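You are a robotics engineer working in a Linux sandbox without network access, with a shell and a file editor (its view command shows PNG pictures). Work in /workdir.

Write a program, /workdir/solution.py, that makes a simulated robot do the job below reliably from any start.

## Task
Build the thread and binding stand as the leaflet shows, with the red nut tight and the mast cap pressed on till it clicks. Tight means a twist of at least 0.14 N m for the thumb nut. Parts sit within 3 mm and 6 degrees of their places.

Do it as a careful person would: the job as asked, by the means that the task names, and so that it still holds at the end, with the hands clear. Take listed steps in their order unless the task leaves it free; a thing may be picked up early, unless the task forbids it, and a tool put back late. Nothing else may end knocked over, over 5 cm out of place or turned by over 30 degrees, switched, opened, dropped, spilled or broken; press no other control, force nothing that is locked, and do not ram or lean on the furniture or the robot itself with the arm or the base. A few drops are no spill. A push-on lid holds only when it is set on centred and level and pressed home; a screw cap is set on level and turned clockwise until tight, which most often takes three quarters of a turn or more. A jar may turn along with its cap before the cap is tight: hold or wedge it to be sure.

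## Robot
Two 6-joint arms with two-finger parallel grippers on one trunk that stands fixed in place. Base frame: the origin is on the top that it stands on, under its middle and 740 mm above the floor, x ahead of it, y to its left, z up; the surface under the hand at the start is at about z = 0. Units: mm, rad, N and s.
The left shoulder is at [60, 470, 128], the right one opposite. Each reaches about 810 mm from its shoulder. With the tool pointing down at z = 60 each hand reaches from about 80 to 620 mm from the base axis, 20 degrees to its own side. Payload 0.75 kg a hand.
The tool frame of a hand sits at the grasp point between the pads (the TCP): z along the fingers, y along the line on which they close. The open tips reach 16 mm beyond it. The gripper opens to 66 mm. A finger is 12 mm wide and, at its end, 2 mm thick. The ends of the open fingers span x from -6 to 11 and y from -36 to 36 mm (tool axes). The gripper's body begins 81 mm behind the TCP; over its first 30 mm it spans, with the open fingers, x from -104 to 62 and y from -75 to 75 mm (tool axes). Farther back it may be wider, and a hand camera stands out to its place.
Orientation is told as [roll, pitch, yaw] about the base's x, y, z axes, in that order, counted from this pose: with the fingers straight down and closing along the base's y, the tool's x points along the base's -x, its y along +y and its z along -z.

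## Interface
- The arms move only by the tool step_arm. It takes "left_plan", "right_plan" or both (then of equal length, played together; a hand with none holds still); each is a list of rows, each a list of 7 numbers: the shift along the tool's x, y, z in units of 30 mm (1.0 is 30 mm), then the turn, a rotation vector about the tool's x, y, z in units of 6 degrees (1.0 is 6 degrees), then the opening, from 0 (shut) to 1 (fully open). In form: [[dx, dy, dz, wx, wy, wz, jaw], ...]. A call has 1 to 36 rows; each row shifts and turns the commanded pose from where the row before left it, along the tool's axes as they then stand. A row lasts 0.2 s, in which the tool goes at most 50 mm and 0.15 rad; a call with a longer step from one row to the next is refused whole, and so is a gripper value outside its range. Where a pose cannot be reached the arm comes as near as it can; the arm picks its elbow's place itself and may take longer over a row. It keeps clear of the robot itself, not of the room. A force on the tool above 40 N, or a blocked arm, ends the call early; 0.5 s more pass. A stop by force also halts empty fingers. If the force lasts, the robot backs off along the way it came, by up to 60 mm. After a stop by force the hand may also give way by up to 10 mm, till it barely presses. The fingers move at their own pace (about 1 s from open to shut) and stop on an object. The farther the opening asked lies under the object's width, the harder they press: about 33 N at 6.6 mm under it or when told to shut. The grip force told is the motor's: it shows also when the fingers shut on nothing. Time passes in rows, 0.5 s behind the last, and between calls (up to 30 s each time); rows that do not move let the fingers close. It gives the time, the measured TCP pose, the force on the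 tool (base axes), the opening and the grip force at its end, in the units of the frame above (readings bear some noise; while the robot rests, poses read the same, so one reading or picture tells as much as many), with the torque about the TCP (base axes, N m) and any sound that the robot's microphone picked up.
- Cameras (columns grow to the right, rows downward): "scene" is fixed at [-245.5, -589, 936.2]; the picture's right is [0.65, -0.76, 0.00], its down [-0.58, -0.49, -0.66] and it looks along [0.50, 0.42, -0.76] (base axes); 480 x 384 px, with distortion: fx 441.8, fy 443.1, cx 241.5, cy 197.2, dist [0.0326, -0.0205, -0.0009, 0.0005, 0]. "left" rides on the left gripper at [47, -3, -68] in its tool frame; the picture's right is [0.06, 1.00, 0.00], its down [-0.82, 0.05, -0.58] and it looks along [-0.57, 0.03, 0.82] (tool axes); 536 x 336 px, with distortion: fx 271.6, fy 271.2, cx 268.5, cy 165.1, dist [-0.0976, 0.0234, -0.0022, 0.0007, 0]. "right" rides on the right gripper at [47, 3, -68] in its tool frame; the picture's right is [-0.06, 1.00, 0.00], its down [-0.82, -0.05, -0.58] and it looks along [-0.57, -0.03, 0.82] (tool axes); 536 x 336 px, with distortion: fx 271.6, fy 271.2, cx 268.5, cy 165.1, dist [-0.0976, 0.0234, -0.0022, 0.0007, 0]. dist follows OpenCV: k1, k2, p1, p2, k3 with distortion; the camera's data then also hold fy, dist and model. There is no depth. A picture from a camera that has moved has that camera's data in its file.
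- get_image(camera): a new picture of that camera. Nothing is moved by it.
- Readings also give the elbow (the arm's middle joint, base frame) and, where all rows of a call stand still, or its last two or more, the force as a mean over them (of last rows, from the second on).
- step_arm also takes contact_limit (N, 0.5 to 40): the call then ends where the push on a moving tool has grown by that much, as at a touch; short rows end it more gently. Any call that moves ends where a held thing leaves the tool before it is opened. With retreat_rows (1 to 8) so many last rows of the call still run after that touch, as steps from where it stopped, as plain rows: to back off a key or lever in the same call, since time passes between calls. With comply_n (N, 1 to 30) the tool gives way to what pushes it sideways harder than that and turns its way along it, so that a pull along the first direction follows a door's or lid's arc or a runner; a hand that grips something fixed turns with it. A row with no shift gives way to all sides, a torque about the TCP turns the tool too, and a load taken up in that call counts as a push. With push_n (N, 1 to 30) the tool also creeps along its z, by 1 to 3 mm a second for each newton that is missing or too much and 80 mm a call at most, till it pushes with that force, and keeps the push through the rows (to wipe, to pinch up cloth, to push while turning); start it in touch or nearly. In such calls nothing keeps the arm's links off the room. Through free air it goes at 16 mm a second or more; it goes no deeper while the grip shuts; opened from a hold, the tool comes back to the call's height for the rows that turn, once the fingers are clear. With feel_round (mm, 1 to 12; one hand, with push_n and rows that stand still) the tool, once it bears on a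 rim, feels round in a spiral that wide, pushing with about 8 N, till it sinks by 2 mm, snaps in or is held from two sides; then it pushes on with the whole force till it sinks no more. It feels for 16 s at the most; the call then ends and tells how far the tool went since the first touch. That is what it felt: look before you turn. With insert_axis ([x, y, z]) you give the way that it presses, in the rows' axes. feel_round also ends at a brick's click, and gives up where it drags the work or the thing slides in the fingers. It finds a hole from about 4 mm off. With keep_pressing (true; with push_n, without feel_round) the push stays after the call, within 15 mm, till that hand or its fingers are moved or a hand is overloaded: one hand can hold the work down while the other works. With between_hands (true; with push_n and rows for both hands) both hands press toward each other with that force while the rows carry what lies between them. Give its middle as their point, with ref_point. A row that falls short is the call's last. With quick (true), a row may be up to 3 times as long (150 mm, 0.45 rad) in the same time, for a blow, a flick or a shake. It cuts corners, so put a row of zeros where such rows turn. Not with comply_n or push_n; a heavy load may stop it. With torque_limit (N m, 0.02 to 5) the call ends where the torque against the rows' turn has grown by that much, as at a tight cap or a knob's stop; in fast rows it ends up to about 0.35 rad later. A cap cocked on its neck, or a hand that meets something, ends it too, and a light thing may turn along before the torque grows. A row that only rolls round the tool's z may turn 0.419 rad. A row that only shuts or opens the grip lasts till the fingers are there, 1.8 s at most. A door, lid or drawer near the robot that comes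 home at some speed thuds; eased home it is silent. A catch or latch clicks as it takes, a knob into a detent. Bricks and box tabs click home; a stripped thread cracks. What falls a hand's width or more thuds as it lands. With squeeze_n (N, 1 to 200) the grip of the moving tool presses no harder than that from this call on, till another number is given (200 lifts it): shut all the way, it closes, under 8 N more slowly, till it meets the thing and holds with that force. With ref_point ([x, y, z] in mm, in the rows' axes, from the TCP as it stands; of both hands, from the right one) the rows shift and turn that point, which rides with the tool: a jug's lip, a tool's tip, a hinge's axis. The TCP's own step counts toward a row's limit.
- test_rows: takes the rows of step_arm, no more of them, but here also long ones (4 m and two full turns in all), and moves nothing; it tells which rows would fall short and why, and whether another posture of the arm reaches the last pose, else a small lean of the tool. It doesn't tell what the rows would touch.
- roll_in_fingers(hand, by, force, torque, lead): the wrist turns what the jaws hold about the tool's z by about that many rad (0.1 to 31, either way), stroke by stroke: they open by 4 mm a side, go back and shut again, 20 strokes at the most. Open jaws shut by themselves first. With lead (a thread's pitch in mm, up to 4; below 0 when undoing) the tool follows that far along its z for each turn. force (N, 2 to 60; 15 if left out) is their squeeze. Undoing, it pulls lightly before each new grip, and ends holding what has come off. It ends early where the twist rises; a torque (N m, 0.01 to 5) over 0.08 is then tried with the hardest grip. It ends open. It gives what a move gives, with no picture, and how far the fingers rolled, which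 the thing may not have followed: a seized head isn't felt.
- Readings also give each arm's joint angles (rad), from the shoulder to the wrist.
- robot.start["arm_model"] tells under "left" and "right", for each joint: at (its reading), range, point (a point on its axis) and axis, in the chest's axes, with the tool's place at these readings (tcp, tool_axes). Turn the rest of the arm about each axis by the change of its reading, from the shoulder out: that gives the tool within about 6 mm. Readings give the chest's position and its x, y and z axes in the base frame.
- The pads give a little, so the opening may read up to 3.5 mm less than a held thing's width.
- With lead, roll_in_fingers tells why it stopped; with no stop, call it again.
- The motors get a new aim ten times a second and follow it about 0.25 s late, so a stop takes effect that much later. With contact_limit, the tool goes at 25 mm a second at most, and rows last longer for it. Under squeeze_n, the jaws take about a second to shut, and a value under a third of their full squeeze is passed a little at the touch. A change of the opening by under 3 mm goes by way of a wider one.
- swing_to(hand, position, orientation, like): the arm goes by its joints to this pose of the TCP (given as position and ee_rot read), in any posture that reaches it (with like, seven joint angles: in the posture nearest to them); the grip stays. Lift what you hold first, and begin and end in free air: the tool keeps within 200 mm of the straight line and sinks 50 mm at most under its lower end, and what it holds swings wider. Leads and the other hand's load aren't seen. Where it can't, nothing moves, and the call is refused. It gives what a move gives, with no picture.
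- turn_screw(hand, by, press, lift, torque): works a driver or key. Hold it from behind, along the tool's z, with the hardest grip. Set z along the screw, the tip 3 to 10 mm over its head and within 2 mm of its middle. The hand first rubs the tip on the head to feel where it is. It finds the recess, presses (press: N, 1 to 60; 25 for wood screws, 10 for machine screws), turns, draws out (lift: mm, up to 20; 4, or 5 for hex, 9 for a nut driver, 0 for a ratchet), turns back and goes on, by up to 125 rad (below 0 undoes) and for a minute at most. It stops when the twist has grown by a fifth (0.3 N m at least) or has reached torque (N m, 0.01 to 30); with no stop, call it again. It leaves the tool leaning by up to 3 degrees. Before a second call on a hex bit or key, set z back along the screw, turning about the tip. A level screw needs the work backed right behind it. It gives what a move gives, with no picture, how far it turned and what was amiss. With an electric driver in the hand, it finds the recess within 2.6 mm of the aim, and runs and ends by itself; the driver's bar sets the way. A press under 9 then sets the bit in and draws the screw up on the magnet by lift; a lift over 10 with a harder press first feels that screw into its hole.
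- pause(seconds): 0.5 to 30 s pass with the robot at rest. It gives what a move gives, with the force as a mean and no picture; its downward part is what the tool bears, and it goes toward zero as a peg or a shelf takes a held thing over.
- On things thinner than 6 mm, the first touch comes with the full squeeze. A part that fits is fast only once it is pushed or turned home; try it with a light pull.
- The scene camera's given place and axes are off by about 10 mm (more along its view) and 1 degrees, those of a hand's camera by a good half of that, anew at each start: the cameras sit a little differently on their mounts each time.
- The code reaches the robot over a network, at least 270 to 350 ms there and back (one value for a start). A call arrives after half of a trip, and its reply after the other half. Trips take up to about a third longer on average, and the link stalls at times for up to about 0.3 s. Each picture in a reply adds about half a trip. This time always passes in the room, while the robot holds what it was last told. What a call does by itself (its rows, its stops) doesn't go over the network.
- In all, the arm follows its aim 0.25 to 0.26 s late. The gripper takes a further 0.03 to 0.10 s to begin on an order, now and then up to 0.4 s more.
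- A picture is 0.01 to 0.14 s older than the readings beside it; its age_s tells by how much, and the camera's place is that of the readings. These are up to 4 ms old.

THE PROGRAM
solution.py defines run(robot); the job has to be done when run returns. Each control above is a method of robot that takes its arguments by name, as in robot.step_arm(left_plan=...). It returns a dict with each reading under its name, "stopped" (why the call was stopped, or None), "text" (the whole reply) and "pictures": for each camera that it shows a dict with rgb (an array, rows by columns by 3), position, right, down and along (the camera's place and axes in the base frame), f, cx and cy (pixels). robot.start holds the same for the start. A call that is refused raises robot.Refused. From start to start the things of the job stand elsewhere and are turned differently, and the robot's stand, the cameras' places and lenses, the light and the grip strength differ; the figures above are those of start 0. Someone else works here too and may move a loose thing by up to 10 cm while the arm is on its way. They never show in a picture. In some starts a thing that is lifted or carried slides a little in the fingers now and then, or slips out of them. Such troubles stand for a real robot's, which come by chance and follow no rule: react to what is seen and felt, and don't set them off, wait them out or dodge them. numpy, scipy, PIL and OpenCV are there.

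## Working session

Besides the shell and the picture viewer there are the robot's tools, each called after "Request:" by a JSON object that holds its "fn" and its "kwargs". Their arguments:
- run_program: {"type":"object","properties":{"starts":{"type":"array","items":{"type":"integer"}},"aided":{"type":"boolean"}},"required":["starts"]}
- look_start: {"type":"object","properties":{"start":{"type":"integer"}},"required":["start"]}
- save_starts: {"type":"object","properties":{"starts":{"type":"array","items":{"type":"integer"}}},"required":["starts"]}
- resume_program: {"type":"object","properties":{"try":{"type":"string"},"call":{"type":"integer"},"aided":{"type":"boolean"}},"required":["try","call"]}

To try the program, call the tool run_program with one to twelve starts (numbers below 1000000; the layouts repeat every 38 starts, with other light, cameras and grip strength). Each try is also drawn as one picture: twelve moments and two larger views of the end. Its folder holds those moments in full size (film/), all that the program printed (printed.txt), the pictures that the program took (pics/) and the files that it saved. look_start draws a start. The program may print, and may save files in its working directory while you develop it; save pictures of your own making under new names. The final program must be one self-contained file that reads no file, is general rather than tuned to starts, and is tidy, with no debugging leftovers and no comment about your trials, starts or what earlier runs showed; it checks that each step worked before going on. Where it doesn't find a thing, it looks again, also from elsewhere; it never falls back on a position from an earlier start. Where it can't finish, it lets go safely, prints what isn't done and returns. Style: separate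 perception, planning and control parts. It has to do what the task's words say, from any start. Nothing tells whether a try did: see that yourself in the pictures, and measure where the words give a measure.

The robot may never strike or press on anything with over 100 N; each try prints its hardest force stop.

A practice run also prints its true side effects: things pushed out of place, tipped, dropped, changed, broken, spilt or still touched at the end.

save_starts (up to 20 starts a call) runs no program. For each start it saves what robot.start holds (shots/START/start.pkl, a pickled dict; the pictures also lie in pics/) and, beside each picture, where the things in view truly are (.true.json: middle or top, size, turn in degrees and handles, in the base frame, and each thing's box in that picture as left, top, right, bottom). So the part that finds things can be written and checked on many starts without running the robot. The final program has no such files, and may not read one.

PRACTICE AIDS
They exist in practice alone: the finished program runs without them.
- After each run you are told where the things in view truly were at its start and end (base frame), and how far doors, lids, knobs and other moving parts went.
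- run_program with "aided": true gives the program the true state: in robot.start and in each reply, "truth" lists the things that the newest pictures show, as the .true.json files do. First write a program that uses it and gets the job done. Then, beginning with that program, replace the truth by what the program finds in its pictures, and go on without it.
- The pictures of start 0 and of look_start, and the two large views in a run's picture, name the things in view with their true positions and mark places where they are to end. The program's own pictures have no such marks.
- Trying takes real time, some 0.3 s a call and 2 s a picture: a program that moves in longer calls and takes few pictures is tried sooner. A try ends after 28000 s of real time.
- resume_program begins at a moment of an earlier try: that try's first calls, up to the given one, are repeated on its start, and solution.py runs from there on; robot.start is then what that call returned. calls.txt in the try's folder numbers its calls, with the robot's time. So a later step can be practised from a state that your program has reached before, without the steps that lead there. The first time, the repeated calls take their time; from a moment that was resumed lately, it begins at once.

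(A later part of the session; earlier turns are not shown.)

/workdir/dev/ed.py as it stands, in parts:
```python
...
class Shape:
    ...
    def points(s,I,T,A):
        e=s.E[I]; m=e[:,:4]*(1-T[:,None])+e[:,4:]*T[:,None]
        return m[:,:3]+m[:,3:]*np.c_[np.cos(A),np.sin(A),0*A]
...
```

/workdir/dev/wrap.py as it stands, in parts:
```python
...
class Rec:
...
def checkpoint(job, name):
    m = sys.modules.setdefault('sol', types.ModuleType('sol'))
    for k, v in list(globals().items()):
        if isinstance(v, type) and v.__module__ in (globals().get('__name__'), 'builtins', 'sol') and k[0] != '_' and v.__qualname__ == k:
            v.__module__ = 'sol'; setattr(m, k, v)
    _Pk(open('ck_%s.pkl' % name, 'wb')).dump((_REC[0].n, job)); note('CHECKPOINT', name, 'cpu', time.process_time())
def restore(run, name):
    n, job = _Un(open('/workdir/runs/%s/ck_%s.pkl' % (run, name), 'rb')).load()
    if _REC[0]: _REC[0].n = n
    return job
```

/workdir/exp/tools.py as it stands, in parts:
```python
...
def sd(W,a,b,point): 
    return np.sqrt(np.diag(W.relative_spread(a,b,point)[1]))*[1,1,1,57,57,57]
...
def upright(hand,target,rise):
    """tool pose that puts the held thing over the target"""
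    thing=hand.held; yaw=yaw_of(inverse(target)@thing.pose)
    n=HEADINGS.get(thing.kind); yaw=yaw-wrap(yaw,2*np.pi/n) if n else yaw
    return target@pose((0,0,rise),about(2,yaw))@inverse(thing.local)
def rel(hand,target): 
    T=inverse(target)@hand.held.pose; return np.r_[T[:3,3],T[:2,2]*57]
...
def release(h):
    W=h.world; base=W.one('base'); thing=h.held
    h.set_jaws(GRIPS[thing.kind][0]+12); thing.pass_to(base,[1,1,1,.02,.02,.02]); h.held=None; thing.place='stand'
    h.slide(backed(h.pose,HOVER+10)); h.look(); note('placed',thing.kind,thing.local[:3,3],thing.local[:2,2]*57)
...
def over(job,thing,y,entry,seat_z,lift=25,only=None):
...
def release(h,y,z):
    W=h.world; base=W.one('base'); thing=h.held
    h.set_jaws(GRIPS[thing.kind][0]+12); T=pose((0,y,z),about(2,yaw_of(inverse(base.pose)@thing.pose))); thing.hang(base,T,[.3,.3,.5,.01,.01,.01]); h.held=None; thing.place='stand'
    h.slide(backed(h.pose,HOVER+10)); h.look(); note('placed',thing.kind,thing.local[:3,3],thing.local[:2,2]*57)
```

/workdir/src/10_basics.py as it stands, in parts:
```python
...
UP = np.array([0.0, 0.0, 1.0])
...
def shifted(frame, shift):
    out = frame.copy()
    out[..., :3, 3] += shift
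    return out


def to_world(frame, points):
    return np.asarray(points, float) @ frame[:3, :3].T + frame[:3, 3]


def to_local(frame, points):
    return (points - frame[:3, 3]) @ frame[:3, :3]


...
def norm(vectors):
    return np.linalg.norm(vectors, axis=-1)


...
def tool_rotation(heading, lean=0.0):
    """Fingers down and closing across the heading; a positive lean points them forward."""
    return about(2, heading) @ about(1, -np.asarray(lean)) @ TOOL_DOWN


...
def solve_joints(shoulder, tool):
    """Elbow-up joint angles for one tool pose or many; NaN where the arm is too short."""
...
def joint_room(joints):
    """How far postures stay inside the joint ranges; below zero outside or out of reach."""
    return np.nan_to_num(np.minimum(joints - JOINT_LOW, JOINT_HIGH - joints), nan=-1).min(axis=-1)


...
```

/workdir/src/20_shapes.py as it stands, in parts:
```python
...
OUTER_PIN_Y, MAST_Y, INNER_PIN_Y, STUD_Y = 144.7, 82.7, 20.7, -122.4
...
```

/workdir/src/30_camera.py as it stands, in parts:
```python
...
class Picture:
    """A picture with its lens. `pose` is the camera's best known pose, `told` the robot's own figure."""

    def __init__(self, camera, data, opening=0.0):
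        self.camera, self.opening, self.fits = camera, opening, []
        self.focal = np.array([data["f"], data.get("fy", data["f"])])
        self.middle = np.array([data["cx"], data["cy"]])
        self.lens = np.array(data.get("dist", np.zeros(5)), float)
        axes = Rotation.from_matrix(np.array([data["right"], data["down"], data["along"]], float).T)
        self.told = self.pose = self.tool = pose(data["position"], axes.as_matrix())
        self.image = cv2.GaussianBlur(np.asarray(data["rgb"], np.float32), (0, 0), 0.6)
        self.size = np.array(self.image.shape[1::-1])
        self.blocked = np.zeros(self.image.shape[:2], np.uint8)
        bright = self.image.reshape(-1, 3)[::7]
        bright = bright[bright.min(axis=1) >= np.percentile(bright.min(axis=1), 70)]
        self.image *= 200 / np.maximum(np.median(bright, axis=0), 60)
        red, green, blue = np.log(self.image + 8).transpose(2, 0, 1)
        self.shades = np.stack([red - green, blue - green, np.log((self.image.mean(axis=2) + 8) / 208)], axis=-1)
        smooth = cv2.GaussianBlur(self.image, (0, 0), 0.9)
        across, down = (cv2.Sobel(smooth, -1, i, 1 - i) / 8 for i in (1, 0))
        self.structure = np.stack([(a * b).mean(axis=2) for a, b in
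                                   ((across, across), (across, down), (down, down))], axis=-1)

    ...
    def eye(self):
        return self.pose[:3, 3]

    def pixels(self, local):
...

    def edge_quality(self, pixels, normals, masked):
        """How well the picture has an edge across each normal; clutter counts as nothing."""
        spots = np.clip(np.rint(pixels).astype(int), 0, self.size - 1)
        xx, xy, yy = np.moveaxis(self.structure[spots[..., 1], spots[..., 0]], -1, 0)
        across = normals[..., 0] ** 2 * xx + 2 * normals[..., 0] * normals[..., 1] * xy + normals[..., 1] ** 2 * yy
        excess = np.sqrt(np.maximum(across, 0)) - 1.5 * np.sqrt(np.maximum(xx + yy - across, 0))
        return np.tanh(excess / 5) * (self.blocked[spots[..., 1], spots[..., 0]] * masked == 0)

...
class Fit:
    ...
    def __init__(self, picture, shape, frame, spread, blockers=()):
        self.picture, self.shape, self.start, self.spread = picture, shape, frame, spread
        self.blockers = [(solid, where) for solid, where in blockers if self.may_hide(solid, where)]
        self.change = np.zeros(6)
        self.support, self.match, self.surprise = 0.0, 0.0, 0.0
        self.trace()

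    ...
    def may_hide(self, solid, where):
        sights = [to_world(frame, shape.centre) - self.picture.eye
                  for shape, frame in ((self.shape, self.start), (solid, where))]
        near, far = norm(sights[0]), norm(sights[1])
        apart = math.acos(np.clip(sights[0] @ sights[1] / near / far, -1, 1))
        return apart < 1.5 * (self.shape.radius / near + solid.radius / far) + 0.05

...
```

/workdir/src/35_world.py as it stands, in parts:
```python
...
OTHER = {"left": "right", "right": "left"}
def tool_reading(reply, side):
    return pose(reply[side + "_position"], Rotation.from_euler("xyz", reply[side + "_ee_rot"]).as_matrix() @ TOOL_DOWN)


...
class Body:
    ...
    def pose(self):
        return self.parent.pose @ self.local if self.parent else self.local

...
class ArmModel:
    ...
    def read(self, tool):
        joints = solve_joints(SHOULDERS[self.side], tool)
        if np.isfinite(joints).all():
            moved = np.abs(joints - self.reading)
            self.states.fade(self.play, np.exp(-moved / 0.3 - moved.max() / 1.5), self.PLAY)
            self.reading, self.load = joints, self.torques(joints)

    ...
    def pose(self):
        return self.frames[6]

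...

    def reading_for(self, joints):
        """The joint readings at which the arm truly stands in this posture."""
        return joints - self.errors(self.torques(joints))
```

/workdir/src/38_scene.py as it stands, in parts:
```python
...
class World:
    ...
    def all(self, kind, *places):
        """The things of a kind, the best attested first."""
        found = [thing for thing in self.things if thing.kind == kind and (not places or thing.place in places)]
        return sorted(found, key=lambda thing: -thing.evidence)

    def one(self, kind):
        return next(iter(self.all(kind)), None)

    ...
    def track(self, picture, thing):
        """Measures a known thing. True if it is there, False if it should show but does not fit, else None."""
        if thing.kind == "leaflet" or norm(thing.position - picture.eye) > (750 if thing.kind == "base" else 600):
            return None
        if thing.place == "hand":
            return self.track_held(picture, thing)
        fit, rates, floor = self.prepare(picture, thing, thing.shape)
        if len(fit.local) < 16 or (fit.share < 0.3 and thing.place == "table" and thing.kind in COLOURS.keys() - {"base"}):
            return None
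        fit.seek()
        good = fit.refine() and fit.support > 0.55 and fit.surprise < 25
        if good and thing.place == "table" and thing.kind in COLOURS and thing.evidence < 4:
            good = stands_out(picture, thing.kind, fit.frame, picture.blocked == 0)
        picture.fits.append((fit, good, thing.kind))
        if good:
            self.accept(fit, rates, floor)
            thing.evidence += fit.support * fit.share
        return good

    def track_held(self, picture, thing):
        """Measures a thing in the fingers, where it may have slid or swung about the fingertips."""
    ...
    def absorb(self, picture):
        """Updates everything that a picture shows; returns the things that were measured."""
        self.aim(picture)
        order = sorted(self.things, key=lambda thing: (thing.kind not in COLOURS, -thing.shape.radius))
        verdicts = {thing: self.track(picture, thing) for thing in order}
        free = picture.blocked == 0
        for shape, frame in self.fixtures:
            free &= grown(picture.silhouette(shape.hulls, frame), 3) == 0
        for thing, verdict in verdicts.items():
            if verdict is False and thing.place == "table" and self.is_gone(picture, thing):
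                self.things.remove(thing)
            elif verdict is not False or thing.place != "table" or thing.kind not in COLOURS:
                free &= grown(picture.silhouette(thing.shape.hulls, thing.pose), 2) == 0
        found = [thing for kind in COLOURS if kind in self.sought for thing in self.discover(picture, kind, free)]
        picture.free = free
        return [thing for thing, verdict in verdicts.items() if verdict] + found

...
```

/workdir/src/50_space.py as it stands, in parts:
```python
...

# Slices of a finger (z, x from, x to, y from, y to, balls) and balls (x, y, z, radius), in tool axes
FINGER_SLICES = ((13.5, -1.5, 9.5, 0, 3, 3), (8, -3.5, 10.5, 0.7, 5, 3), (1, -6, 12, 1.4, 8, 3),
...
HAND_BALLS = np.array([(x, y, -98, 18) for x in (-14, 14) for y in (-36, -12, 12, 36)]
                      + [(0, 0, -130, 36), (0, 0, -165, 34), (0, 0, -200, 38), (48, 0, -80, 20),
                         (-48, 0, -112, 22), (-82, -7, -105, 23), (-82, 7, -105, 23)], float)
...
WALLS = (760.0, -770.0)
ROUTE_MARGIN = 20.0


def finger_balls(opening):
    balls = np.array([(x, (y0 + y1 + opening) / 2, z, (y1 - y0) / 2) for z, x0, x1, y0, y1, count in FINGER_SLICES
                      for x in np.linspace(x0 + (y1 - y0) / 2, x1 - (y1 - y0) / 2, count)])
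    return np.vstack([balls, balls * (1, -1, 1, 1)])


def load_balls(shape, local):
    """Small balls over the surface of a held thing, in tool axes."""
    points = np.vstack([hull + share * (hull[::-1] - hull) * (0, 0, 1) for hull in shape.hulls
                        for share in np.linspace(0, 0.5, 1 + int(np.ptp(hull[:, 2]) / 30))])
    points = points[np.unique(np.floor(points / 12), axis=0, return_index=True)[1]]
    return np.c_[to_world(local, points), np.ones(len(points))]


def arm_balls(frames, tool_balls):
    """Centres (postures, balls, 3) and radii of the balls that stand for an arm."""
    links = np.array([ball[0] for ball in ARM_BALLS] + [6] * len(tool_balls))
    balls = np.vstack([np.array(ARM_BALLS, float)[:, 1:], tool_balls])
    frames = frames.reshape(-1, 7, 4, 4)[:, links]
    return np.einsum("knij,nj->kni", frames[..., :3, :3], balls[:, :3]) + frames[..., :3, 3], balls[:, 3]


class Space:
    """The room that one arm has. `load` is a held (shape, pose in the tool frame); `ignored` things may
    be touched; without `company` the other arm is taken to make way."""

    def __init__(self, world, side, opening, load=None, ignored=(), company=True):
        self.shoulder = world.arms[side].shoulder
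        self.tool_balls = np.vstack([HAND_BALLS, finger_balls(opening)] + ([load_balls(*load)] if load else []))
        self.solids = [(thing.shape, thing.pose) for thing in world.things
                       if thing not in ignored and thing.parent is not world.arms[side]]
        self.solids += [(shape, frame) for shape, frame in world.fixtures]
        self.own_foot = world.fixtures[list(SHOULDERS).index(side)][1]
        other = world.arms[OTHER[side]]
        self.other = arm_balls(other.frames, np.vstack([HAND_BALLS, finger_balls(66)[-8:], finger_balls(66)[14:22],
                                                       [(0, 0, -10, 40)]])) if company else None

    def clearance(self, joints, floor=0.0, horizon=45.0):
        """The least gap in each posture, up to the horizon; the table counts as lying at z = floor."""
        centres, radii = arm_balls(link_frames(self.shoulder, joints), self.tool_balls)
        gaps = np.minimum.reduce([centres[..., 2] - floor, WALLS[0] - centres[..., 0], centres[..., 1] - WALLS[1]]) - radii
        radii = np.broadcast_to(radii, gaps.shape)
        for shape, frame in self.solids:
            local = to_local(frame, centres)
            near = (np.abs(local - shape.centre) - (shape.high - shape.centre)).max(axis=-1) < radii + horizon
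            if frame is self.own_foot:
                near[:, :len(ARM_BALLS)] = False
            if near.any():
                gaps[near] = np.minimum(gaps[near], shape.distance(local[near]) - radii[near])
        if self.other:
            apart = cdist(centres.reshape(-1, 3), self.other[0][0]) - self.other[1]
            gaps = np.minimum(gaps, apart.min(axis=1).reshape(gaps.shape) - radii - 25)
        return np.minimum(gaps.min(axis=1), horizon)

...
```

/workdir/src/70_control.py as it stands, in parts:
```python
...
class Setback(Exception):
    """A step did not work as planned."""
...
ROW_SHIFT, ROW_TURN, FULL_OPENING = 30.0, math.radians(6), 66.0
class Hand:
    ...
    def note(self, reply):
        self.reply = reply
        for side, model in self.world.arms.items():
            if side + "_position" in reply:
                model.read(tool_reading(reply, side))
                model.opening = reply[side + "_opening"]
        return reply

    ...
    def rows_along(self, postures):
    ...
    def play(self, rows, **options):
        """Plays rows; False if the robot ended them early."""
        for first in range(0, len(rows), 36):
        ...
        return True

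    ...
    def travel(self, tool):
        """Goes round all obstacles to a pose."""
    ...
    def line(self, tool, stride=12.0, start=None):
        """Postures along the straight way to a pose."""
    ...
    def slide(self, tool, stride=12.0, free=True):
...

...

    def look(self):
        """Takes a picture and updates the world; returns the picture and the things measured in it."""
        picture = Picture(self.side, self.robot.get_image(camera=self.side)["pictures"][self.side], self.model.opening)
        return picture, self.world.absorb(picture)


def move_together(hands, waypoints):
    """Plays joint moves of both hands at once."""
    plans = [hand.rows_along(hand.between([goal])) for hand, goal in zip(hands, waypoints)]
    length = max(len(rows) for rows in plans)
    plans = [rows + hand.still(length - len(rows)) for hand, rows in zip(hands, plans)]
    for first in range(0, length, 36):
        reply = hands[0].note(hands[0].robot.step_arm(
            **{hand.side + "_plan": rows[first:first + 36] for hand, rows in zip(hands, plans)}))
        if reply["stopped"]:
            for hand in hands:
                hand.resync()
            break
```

View /workdir/v/a.png

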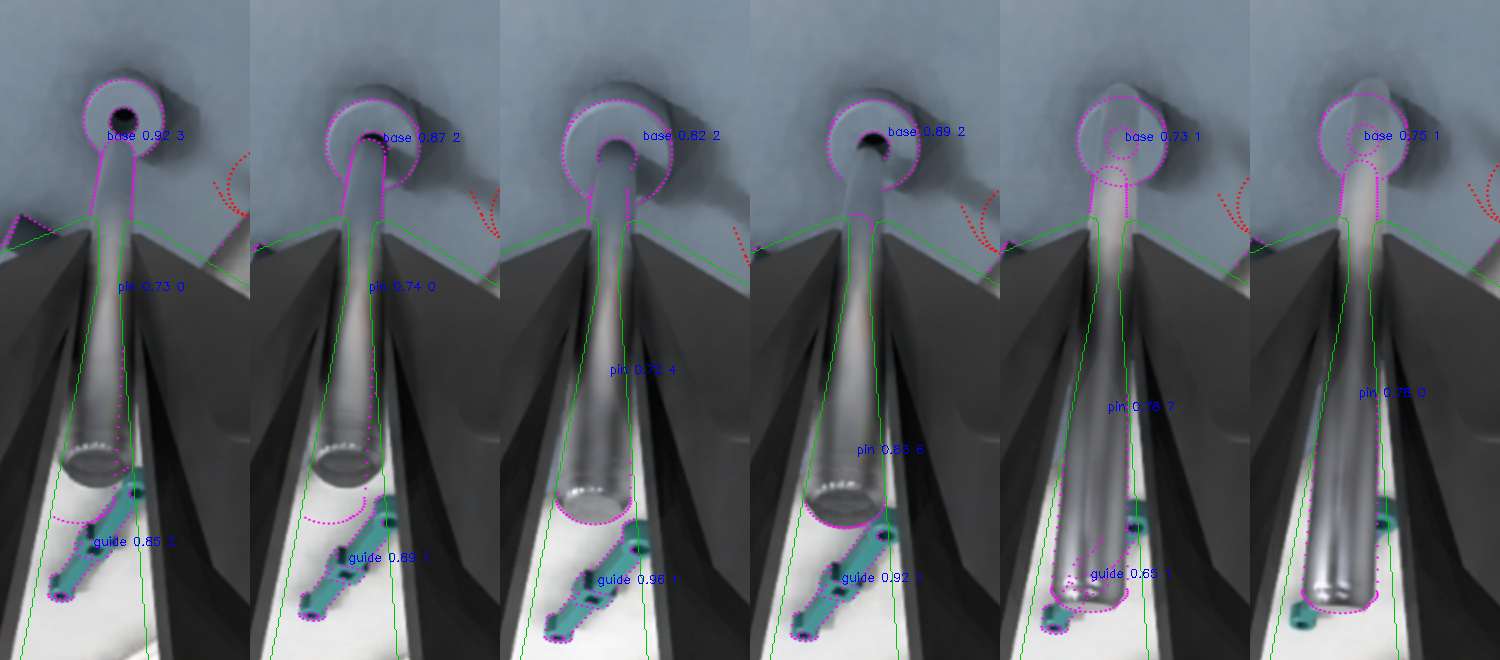

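```bash
cd /workdir; python - <<'EOF'
p='/workdir/src/50_space.py'; s=open(p).read()
a=s.index("# Slices of a finger"); b=s.index("WALLS =")
consts=s[a:b]; s=s[:a]+s[b:]
a=s.index("def finger_balls"); b=s.index("def load_balls"); fb=s[a:b]; s=s[:a]+s[b:]
a=s.index("def arm_balls"); b=s.index("class Space"); ab=s[a:b]; s=s[:a]+s[b:]
s=s.replace('''        other = world.arms[OTHER[side]]
        self.other = arm_balls(other.frames, np.vstack([HAND_BALLS, finger_balls(66)[-8:], finger_balls(66)[14:22],
                                                       [(0, 0, -10, 40)]])) if company else None
''','''        self.other = world.arms[OTHER[side]].balls() if company else None
''')
s=s.replace('''            apart = cdist(centres.reshape(-1, 3), self.other[0][0]) - self.other[1]
            gaps = np.minimum(gaps, apart.min(axis=1).reshape(gaps.shape) - radii - 25)''','''            apart = cdist(centres.reshape(-1, 3), self.other.centres) - self.other.radii
            gaps = np.minimum(gaps, apart.min(axis=1).reshape(gaps.shape) - radii - ARMS_APART)''')
s=s.replace("ROUTE_MARGIN = 20.0","ROUTE_MARGIN, ARMS_APART = 20.0, 20.0")
open(p,'w').write(s)
p='/workdir/src/20_shapes.py'; s=open(p).read()
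s+="\n\n"+consts+"\n\n"+fb+ab+'''class Balls:
    """An arm as something that hides things."""

    def __init__(self, centres, radii):
        self.centres, self.radii = centres, radii
        self.centre = centres.mean(axis=0)
        self.radius = (norm(centres - self.centre) + radii).max()

    def hides(self, points, eye, margin=0.0):
        way, offsets = points - eye, self.centres - eye
        lengths = (way * way).sum(axis=1)[:, None]
        along = way @ offsets.T
        share = np.clip(along / lengths, 0, 1)
        return ((offsets ** 2).sum(axis=1) - 2 * share * along + share ** 2 * lengths < (self.radii - 3 * margin) ** 2).any(axis=1)
'''
open(p,'w').write(s)
p='/workdir/src/35_world.py'; s=open(p).read()
a=s.index("    def reading_for")
s=s[:a]+'''    def balls(self):
        centres, radii = arm_balls(self.frames, np.vstack([HAND_BALLS, finger_balls(self.opening)]))
        return Balls(centres[0], radii)
'''
open(p,'w').write(s)
p='/workdir/src/30_camera.py'; s=open(p).read()
s=s.replace('''def __init__(self, camera, data, opening=0.0):
        self.camera, self.opening, self.fits = camera, opening, []''','''def __init__(self, camera, data, opening=0.0, other_arm=None):
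        self.camera, self.opening, self.other_arm, self.fits = camera, opening, other_arm, []''')
s=s.replace('''    def edge_quality(''','''    def arm_silhouette(self):
        mask = np.zeros_like(self.blocked)
        local = to_local(self.pose, self.other_arm.centres)
        for centre, pixel, radius in zip(local, self.pixels(local), self.other_arm.radii):
            if centre[2] > radius:
                cv2.circle(mask, np.rint(pixel).astype(int).tolist(), int(1.25 * (radius + 2) * self.focal[0] / centre[2]), 1, -1)
        return mask

    def edge_quality(''')
s=s.replace("        self.blockers = [(solid, where) for solid, where in blockers if self.may_hide(solid, where)]","        self.blockers = [(solid, where) for solid, where in blockers if self.may_hide(solid, where)]\n        self.blockers.append((picture.other_arm, np.eye(4)))")
open(p,'w').write(s)
p='/workdir/src/38_scene.py'; s=open(p).read()
s=s.replace("        free = picture.blocked == 0\n        for shape","        free = (picture.blocked | picture.arm_silhouette()) == 0\n        for shape")
s=s.replace('''        if thing.place == "hand":
            return self.track_held(picture, thing)''','''        if thing.place == "hand":
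            end_on = thing.kind == "pin" and thing.parent.side == picture.camera
            return None if end_on else self.track_held(picture, thing)''')
open(p,'w').write(s)
p='/workdir/src/70_control.py'; s=open(p).read()
s=s.replace('''    def look(self):
        """Takes a picture and updates the world; returns the picture and the things measured in it."""
        picture = Picture(self.side, self.robot.get_image(camera=self.side)["pictures"][self.side], self.model.opening)
''','''    def picture(self):
        data = self.robot.get_image(camera=self.side)["pictures"][self.side]
        return Picture(self.side, data, self.model.opening, self.world.arms[OTHER[self.side]].balls())

    def look(self):
        """Takes a picture and updates the world; returns the picture and the things measured in it."""
        picture = self.picture()
''')
open(p,'w').write(s)
p='/workdir/src/80_survey.py'; s=open(p).read()
s=s.replace('''        for hand in hands:
            pictures.append(Picture(hand.side, hand.robot.get_image(camera=hand.side)["pictures"][hand.side], hand.model.opening))''','''        pictures += [hand.picture() for hand in hands]''')
open(p,'w').write(s)
EOF
cat > src/58_views.py <<'EOF'


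# ======================================================================================
# Planning 3: where to look from
# ======================================================================================

CAMERA_LEAN, OFF_AXIS = math.radians(35), math.radians(12)
SIDE_VIEW = {"dips": (12, 22, 35, 50), "distances": (150, 185, 230, 290, 370)}
TOP_VIEW = {"dips": (50, 65, 80), "distances": (220, 280, 340, 420)}


def vantages(world, side, points, subjects, dips, distances, avoid=()):
    """Tool poses, best first, from which a hand's camera sees the points past everything but the subjects.
    Sight lines along the directions in `avoid` add little and rank low."""
    heading, dip, distance = (grid.ravel() for grid in np.meshgrid(np.radians(np.arange(0, 360, 15)), np.radians(dips), distances))
    sights = np.c_[np.cos(dip) * np.cos(heading), np.cos(dip) * np.sin(heading), -np.sin(dip)]
    eyes = points.mean(axis=0) - sights * distance[:, None]
    rotations = tool_rotation(heading, np.pi / 2 - dip + OFF_AXIS - CAMERA_LEAN)
    tools = pose(eyes - rotations @ world.arms[side].mount[:3, 3], rotations)
    space = Space(world, side, FULL_OPENING)
    joints = solve_joints(space.shoulder, tools)
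    valid = np.flatnonzero(joint_room(joints) > 0.08)
    valid = valid[space.clearance(joints[valid]) > ROUTE_MARGIN + 4] if len(valid) else valid
    merit = -distance / 120 - dip - 0.15 * (np.abs(joints[:, 5]) + 2 * np.abs(joints[:, 3]))
    for direction in avoid:
        merit -= 2 * (sights @ direction / np.cos(dip)) ** 2
    blockers = [(thing.shape, thing.pose) for thing in world.things if thing not in subjects]
    blockers += [*world.fixtures, (space.other, np.eye(4))]
    valid, ranked = valid[np.argsort(-merit[valid])], []
    for i in valid[:60]:
        hidden = np.any([shape.hides(to_local(frame, points), to_local(frame, eyes[i]), margin=-0.5)
                         for shape, frame in blockers], axis=0)
        ranked.append((merit[i] - 5 * hidden.mean(), tools[i]))
        if not hidden.any():
            break
    return [tool for _, tool in sorted(ranked, key=lambda option: -option[0])]
EOF
cat >> exp/tools.py <<'EOF'
def watch(job,h,y,entry):
    W=job.world; o=job.hands[OTHER[h.side]]; base=W.one('base'); th=h.held
    pts=to_world(base.pose,[(dx,y+dy,entry+dz) for dx,dy in((6,0),(-6,0),(0,6),(0,-6)) for dz in(1,12)]+[(0,y,entry+20)])
    ahead=-h.pose[:3,0]*(1,1,0); V=vantages(W,o.side,pts,[th],avoid=[ahead/norm(ahead)],**SIDE_VIEW)
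    o.jaw=1; o.travel(V[0]); note('watch from',to_local(base.pose,o.model.camera.position)-(0,y,entry))
    o.look(); note('rel',rel(h,base.pose@pose((0,y,entry))),sd(W,th,base,th.position)); return o
def touch(h,goal,depth,limit,pace=1.):
    n0=h.pose; rows=h.rows_along(h.line(shifted(goal,-depth*UP),pace)); ok=h.play(rows,contact_limit=limit)
    if not ok: note('   stop',h.reply['stopped'][:150],h.reply['text'].split('\n')[-1][-60:]); h.command=tool_reading(h.reply,h.side); h.sense[:]=0
def trials2(h,o,y,entry,n,wide,rng):
    W=h.world; base=W.one('base'); seat=lambda:base.pose@pose((0,y,entry))
    for k in range(n):
        d=np.r_[rng.uniform(-wide,wide,2),0]; goal=upright(h,seat(),0)
        h.slide(shifted(goal,d+12*UP),6,False); h.slide(shifted(goal,d+2.5*UP),4); a=rel(h,seat()); f0=h.reply[h.side+'_ft_force'][2]
        if k%2: touch(h,shifted(goal,d),6,3)
        else: h.slide(shifted(goal,d-3*UP),2,False)
        b=rel(h,seat()); f=h.reply[h.side+'_ft_force'][2]; o.look(); c=rel(h,seat())
        note('TRIAL',k%2,a[:3],b[:3],f0,f,c)
    h.slide(shifted(goal,12*UP),6,False)
def peck(h,o,y,entry,seat_z,rng):
    W=h.world; base=W.one('base'); seat=lambda:base.pose@pose((0,y,entry))
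    for k in range(25):
        d=np.r_[rng.normal(0,.2*k**.5,2),0]; goal=upright(h,seat(),0)
        h.slide(shifted(goal,d+12*UP),6,False); h.slide(shifted(goal,d+2.5*UP),4)
        h.slide(shifted(goal,d-3.5*UP),2,False); b=rel(h,seat()); o.look(); c=rel(h,seat())
        note('PECK',b[:3],c,h.reply[h.side+'_ft_force'][2])
        if c[2]<-1.8: break
    else: raise Setback('no hole')
    h.slide(shifted(h.pose,(seat_z-entry-c[2]-3)*UP),5,False); o.look(); note('down',rel(h,base.pose@pose((0,y,seat_z))),h.reply[h.side+'_ft_force'])
EOF
cat > exp/e6.py <<'EOF'
def run(robot):
    robot=Rec(robot); job=restore('010_start0','survey'); W=job.world; base=W.one('base'); rng=np.random.default_rng(0)
    h=over(job,min(W.all('pin','rack'),key=lambda t:t.local[1,3]),OUTER_PIN_Y,32,15,35,lambda o:o[4]==42); o=watch(job,h,OUTER_PIN_Y,32); checkpoint(job,'over')
    trials2(h,o,OUTER_PIN_Y,32,20,1.2,rng); peck(h,o,OUTER_PIN_Y,32,15,rng); release(h,OUTER_PIN_Y,15); o.look(); checkpoint(job,'pin0')
    h=over(job,W.all('plate','table')[0],OUTER_PIN_Y,115,32); o=watch(job,h,OUTER_PIN_Y,115)
    trials2(h,o,OUTER_PIN_Y,115,20,1.2,rng); peck(h,o,OUTER_PIN_Y,115,32,rng); release(h,OUTER_PIN_Y,32); o.look(); checkpoint(job,'plate0')
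EOF
./mk.sh exp/tools.py exp/e6.py
```

```text
(no output)
```

Request:
{"fn": "resume_program", "kwargs": {"try": "010_start0", "call": 41}}

```text
start 0: the program ran to its end; ended at 525 s after 259 calls; force stops 0; side effects: none; picture: runs/016_start0/film.png
truly, at the start (base frame, mm): spool pin middle [405.0, 90.0, 56.0], turned -90.0 degrees; cone plate middle [97.0, 271.0, 8.0], turned -28.0 degrees; foam ring middle [257.0, 233.0, 5.0], turned 45.0 degrees; cone holder middle [455.0, -18.0, 21.0], turned -1.0 degrees; blue thread cone middle [193.0, 402.0, 60.0], turned -123.0 degrees; spool pin middle [405.0, 42.0, 56.0], turned -90.0 degrees; cone plate middle [384.0, 232.0, 8.0], turned -84.0 degrees; foam ring middle [142.0, -346.0, 5.0], turned -144.0 degrees; cone holder middle [180.0, -156.0, 21.0], turned 46.0 degrees; yellow thread cone middle [412.0, 426.0, 60.0], turned 166.0 degrees; felt brake ring middle [396.0, -587.0, 4.0], turned -97.0 degrees; reel disc middle [290.0, -339.0, 8.0], turned -173.0 degrees; reel disc middle [447.0, -414.0, 8.0], turned 89.0 degrees; small binding roll middle [283.0, -488.0, 11.0], turned -80.0 degrees; brass collar middle [399.0, -286.0, 6.0], turned 160.0 degrees; square mast middle [405.0, 138.0, 129.0], turned -90.0 degrees
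truly, at the end (base frame, mm): spool pin middle [405.0, 90.0, 56.0], turned -90.0 degrees; cone plate middle [97.0, 271.0, 8.0], turned -28.0 degrees; foam ring middle [257.0, 233.0, 5.0], turned 45.0 degrees; cone holder middle [455.0, -18.0, 21.0], turned -1.0 degrees; blue thread cone middle [193.0, 402.0, 60.0], turned -123.0 degrees; spool pin middle [330.0, 48.0, 19.0], turned -135.0 degrees; cone plate middle [287.0, 98.0, 41.0], turned -110.0 degrees; foam ring middle [142.0, -346.0, 5.0], turned -144.0 degrees; cone holder middle [180.0, -156.0, 21.0], turned 46.0 degrees; yellow thread cone middle [412.0, 426.0, 60.0], turned 166.0 degrees; felt brake ring middle [396.0, -587.0, 4.0], turned -97.0 degrees; reel disc middle [290.0, -339.0, 8.0], turned -173.0 degrees; reel disc middle [447.0, -414.0, 8.0], turned 89.0 degrees; small binding roll middle [283.0, -488.0, 11.0], turned -80.0 degrees; brass collar middle [399.0, -286.0, 6.0], turned 160.0 degrees; square mast middle [405.0, 138.0, 129.0], turned -90.0 degrees
```

```bash
cd /workdir; grep -v '   move\|look' runs/016_start0/trace.txt | cut -c1-230
```

```text
41 ===== pin
41 left [42, np.float64(0.0)]
46 tool in part, vs grip [0.52 1.73 2.52] [0.36 0.41 0.36 0.18 0.15 0.15]
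47 opening 6.6 width 8 force 32.9
47 local [ 1.36 -0.09 52.17] [-0.63 -0.23 -0.05]
49 local [ 1.37 -0.09 52.19] [-0.64 -0.23 -0.03] 6.6
51 rel [ 1.11 -4.72 30.94 -0.23  0.39]
53 rel [-0.22 -0.58  9.59  0.11 -0.22] [0.48 0.54 0.42 0.48 0.47 0.46]
54 watch from [-161.56  -88.1    49.04]
55 rel [-0.52  1.77  7.27  0.2  -0.33] [0.43 0.32 0.3  0.42 0.47 0.47]
55 CHECKPOINT over cpu 5.732
59 TRIAL 0 [ 1.03 -0.28  1.51] [ 1.06 -0.03 -3.29] 3.0 3.2 [ 0.89  0.35 -3.31  0.18 -0.33]
62    stop stopped in row 2 (left hand): the force on the tool changed by as much as was asked; the commanded pose now lies on the row's line, as far along as th ose now lies on the row's line, as far along as the tool got
63 TRIAL 1 [-0.78  0.03  3.06] [-1.93  0.26  0.96] 2.7 -1.9 [-1.83  0.05  0.84  0.02 -0.12]
67 TRIAL 0 [ 1.41 -1.91 10.43] [ 1.17 -0.31  0.74] 2.7 2.8 [ 1.08 -0.14  0.54 -0.05  0.35]
70    stop stopped in row 5 (left hand): the force on the tool changed by as much as was asked; the commanded pose now lies on the row's line, as far along as th ose now lies on the row's line, as far along as the tool got
71 TRIAL 1 [-1.6   0.18  7.3 ] [-2.63  2.04  4.3 ] 3.1 -1.9 [-2.56  2.09  4.45  0.19 -0.4 ]
75 TRIAL 0 [ 0.94 -3.27  5.49] [ 0.45 -2.64  0.88] 3.0 5.8 [ 0.49 -2.64  0.8  -0.28  0.3 ]
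78    stop stopped in row 6 (left hand): the force on the tool changed by as much as was asked; the commanded pose now lies on the row's line, as far along as th ose now lies on the row's line, as far along as the tool got
79 TRIAL 1 [ 0.82 -4.26  3.54] [ 0.53 -3.85  0.85] 3.1 -0.4 [ 0.55 -3.89  0.78 -0.04  0.22]
83 TRIAL 0 [1.94 0.5  6.41] [ 1.42  0.36 -4.89] 2.1 4.2 [ 1.34  0.59 -4.93  0.38 -0.8 ]
86    stop stopped in row 5 (left hand): the force on the tool changed by as much as was asked; the commanded pose now lies on the row's line, as far along as th ose now lies on the row's line, as far along as the tool got
87 TRIAL 1 [ 0.27 -0.93  5.53] [-0.17 -0.99  0.63] 1.5 -0.2 [-0.14 -0.85  0.61  0.18 -0.27]
91 TRIAL 0 [0.11 1.55 0.04] [ 0.93  1.14 -4.15] 3.0 1.4 [ 1.06  1.   -4.12  0.01 -0.24]
94    stop stopped in row 3 (left hand): the force on the tool changed by as much as was asked; the commanded pose now lies on the row's line, as far along as th ose now lies on the row's line, as far along as the tool got
95 TRIAL 1 [-1.52  0.6   1.51] [-1.59  0.94  0.81] 2.4 -2.2 [-1.71  1.24  0.73  0.27 -0.5 ]
99 TRIAL 0 [ 0.08 -3.12  1.28] [ 0.76 -4.31  0.97] 2.6 6.9 [ 0.7  -4.21  0.76 -0.64  0.93]
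102    stop stopped in row 3 (left hand): the force on the tool changed by as much as was asked; the commanded pose now lies on the row's line, as far along as th ose now lies on the row's line, as far along as the tool got
103 TRIAL 1 [ 0.62 -0.85  0.9 ] [ 0.66 -0.46  0.7 ] 2.3 -1.4 [ 0.72 -0.38  0.64 -0.13  0.4 ]
107 TRIAL 0 [1.71 0.54 0.04] [ 1.    0.86 -3.55] 2.9 2.7 [ 1.22  0.61 -3.5  -0.02 -0.33]
110    stop stopped in row 5 (left hand): the force on the tool changed by as much as was asked; the commanded pose now lies on the row's line, as far along as th ose now lies on the row's line, as far along as the tool got
111 TRIAL 1 [0.55 1.41 1.24] [ 1.12  1.13 -0.76] 2.8 0.1 [ 1.12  1.24 -0.78 -0.11 -0.2 ]
115 TRIAL 0 [-0.97  1.32  4.55] [ 0.62 -0.88  0.37] 2.5 11.8 [-0.29  0.82 -0.06  1.   -1.5 ]
118    stop stopped in row 6 (left hand): the force on the tool changed by as much as was asked; the commanded pose now lies on the row's line, as far along as th ose now lies on the row's line, as far along as the tool got
119 TRIAL 1 [0.31 0.9  2.18] [-0.05  1.16  0.19] 4.0 -0.4 [-0.09  1.4   0.1  -0.09 -0.31]
123 TRIAL 0 [-1.32 -0.05  1.94] [-0.79 -1.21 -0.16] 2.7 10.9 [-1.07 -0.35  0.16  0.67 -1.02]
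126    stop stopped in row 4 (left hand): the force on the tool changed by as much as was asked; the commanded pose now lies on the row's line, as far along as th ose now lies on the row's line, as far along as the tool got
127 TRIAL 1 [ 0.11 -1.31  2.41] [ 0.42 -1.3   0.31] 2.7 -0.7 [ 0.47 -0.93  0.27 -0.16 -0.03]
131 TRIAL 0 [1.26 2.8  2.59] [ 1.32  1.82 -0.91] 2.2 3.3 [ 1.5   1.69 -0.87 -0.04 -0.16]
134    stop stopped in row 9 (left hand): the force on the tool changed by as much as was asked; the commanded pose now lies on the row's line, as far along as th ose now lies on the row's line, as far along as the tool got
135 TRIAL 1 [ 1.57 -0.22  2.53] [ 1.79  1.21 -1.98] 2.8 -2.4 [ 1.76  1.42 -2.03  0.17 -0.68]
140 PECK [-0.84 -0.97  0.25] [-0.86 -0.78  0.26 -0.14  0.37] 6.4
144 PECK [-0.08 -1.8   0.17] [-0.06 -1.6   0.15 -0.25  0.39] 9.0
148 PECK [ 0.91 -1.23 -0.03] [ 0.66 -0.3   0.33  0.16 -0.53] 10.4
152 PECK [ 2.24 -1.37  0.18] [ 1.12  0.69 -0.23  1.36 -2.74] 11.7
156 PECK [ 1.47 -0.6  -0.28] [ 1.03  0.32 -0.6   0.07 -0.3 ] 9.6
160 PECK [ 0.24 -1.2  -0.45] [ 0.26 -0.84 -0.57 -0.06 -0.17] 8.8
164 PECK [ 0.36 -1.02 -0.41] [ 0.27 -0.66 -0.51 -0.07  0.04] 5.9
168 PECK [ 1.24 -1.01 -0.35] [ 1.03 -0.45 -0.5  -0.27 -0.07] 6.7
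172 PECK [ 0.83 -0.07 -0.62] [ 0.42  0.85 -0.67  0.77 -1.32] 8.3
176 PECK [ 0.24 -1.78 -0.63] [-0.25 -0.45 -0.64  0.42 -0.96] 8.8
180 PECK [ 0.4  -3.07 -0.82] [ 0.17 -2.46 -1.4   0.   -0.22] 8.9
184 PECK [ 2.33 -1.56 -1.21] [ 1.99 -0.94 -1.28  0.29 -0.94] 9.9
188 PECK [-0.05 -1.84 -1.25] [-0.08 -1.61 -2.08 -0.11  0.3 ] 7.4
190 down [ 0.23 -1.59 15.49  4.63 -9.48] [1.3, -2.4, 16.8]
193 placed pin [  0.  144.7  15. ] [0. 0.]
194 CHECKPOINT pin0 cpu 35.374
194 ===== plate
194 left [5, np.float64(0.0)]
200 tool in part, vs grip [ 0.04 -0.12  0.32] [0.34 0.28 0.38 0.09 0.1  0.26]
201 opening 21.0 width 21.8 force 32.4
201 local [ 3.67  0.04 19.  ] [ 0.17 -0.47  0.28]
203 local [ 3.63  0.03 18.82] [-0.09 -0.91  0.2 ] 21.0
205 rel [-1.28 -0.28 28.9  -1.03  0.26]
207 rel [ 0.03 -0.2   8.44 -0.14  0.06] [0.22 0.19 0.33 0.18 0.17 0.54]
208 watch from [ -56.68 -208.32   96.84]
209 rel [ 0.25  0.92  7.33  0.15 -0.26] [0.18 0.22 0.21 0.2  0.17 0.56]
213 TRIAL 0 [0.01 1.35 2.46] [-0.52  2.4  -5.92] 3.4 -0.8 [-0.75  2.45 -6.23  0.22 -0.5 ]
217 TRIAL 1 [-0.01 -0.69  3.27] [-0.78  0.04 -7.41] 3.3 1.9 [-0.8  -0.05 -7.66  0.27 -0.31]
221 TRIAL 0 [1.71 1.56 2.73] [ 0.9   1.33 -5.16] 3.4 0.9 [ 0.7   1.45 -5.16  0.04 -0.22]
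224    stop stopped in row 4 (left hand): the force on the tool changed by as much as was asked; the commanded pose now lies on the row's line, as far along as th ose now lies on the row's line, as far along as the tool got
225 TRIAL 1 [0.17 0.77 5.21] [-0.52  0.86  3.02] 1.6 -2.5 [-0.45  0.81  3.12 -0.13  0.14]
229 TRIAL 0 [-0.77  0.42 -0.16] [-0.63 -0.01 -3.95] 2.9 2.2 [-0.81  0.05 -4.13  0.15 -0.19]
233 TRIAL 1 [1.23 1.67 0.52] [ 1.47  1.36 -5.67] 3.1 4.2 [ 1.28  1.43 -5.78  0.07 -0.25]
237 TRIAL 0 [1.75 0.14 5.08] [ 0.85 -0.62 -3.61] 2.0 3.2 [ 0.9  -0.75 -3.8   0.02  0.  ]
241 TRIAL 1 [ 0.06 -0.6   3.66] [-0.06  0.39 -7.13] 3.0 3.1 [-0.    0.2  -7.19  0.06 -0.03]
245 TRIAL 0 [1.06 1.22 4.26] [ 1.15  0.72 -4.34] 1.7 2.8 [ 1.08  0.8  -4.21  0.18 -0.61]
248    stop stopped in row 11 (left hand): the force on the tool changed by as much as was asked; the commanded pose now lies on the row's line, as far along as t ose now lies on the row's line, as far along as the tool got
249 TRIAL 1 [-0.24  0.18  3.91] [ 0.28  1.13 -6.18] 1.5 -2.2 [ 0.18  1.12 -6.23  0.1  -0.05]
253 TRIAL 0 [2.12 1.77 0.29] [ 1.88  2.26 -4.7 ] 3.4 2.4 [ 1.73  2.32 -4.77 -0.05  0.06]
257 TRIAL 1 [-0.25  1.48  2.26] [-1.72  0.39 -7.22] 2.6 3.2 [-1.56  0.22 -7.24  0.22 -0.14]
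261 TRIAL 0 [2.   2.2  3.27] [ 1.52  0.58 -4.22] 2.3 2.9 [ 1.35  0.68 -4.27  0.2   0.03]
264    stop stopped in row 6 (left hand): the force on the tool changed by as much as was asked; the commanded pose now lies on the row's line, as far along as th ose now lies on the row's line, as far along as the tool got
265 TRIAL 1 [-0.68 -0.09  4.24] [-1.54  1.44 -0.25] 1.8 -4.1 [-1.35  1.32 -0.06 -0.17 -0.18]
269 TRIAL 0 [1.76 0.81 7.57] [ 1.6   0.28 -5.18] 2.5 4.3 [ 1.35  0.34 -5.39  0.21 -0.46]
272    stop stopped in row 5 (left hand): the force on the tool changed by as much as was asked; the commanded pose now lies on the row's line, as far along as th ose now lies on the row's line, as far along as the tool got
273 TRIAL 1 [-0.39 -0.86  4.04] [-0.46 -0.94  0.55] 0.9 1.2 [-0.5  -0.97  0.65  0.02  0.04]
277 TRIAL 0 [1.61 0.37 2.66] [ 0.71  1.7  -5.54] 1.6 -1.1 [ 0.71  1.63 -5.87 -0.17  0.12]
280    stop stopped in row 7 (left hand): the force on the tool changed by as much as was asked; the commanded pose now lies on the row's line, as far along as th ose now lies on the row's line, as far along as the tool got
281 TRIAL 1 [-0.71 -0.58 -0.04] [-2.31  1.57 -9.51] 1.7 -1.7 [-2.23  1.53 -9.43  0.19 -0.2 ]
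285 TRIAL 0 [0.68 5.08 2.51] [ 0.25  1.96 -1.92] 1.7 1.8 [ 0.15  1.96 -1.96  0.07 -0.25]
288    stop stopped in row 8 (left hand): the force on the tool changed by as much as was asked; the commanded pose now lies on the row's line, as far along as th ose now lies on the row's line, as far along as the tool got
289 TRIAL 1 [-0.42  1.51  2.96] [-0.86  1.37 -2.64] 1.0 -1.4 [-0.9   1.43 -2.36  0.09 -0.3 ]
294 PECK [ -1.62   1.65 -10.27] [ -1.68   1.63 -10.44   0.39  -0.6 ] 2.8
296 down [-1.93  2.4   0.92 -0.2   1.14] [-0.9, 1.5, 19.7]
299 placed plate [  0.  144.7  32. ] [0. 0.]
300 CHECKPOINT plate0 cpu 59.386
```

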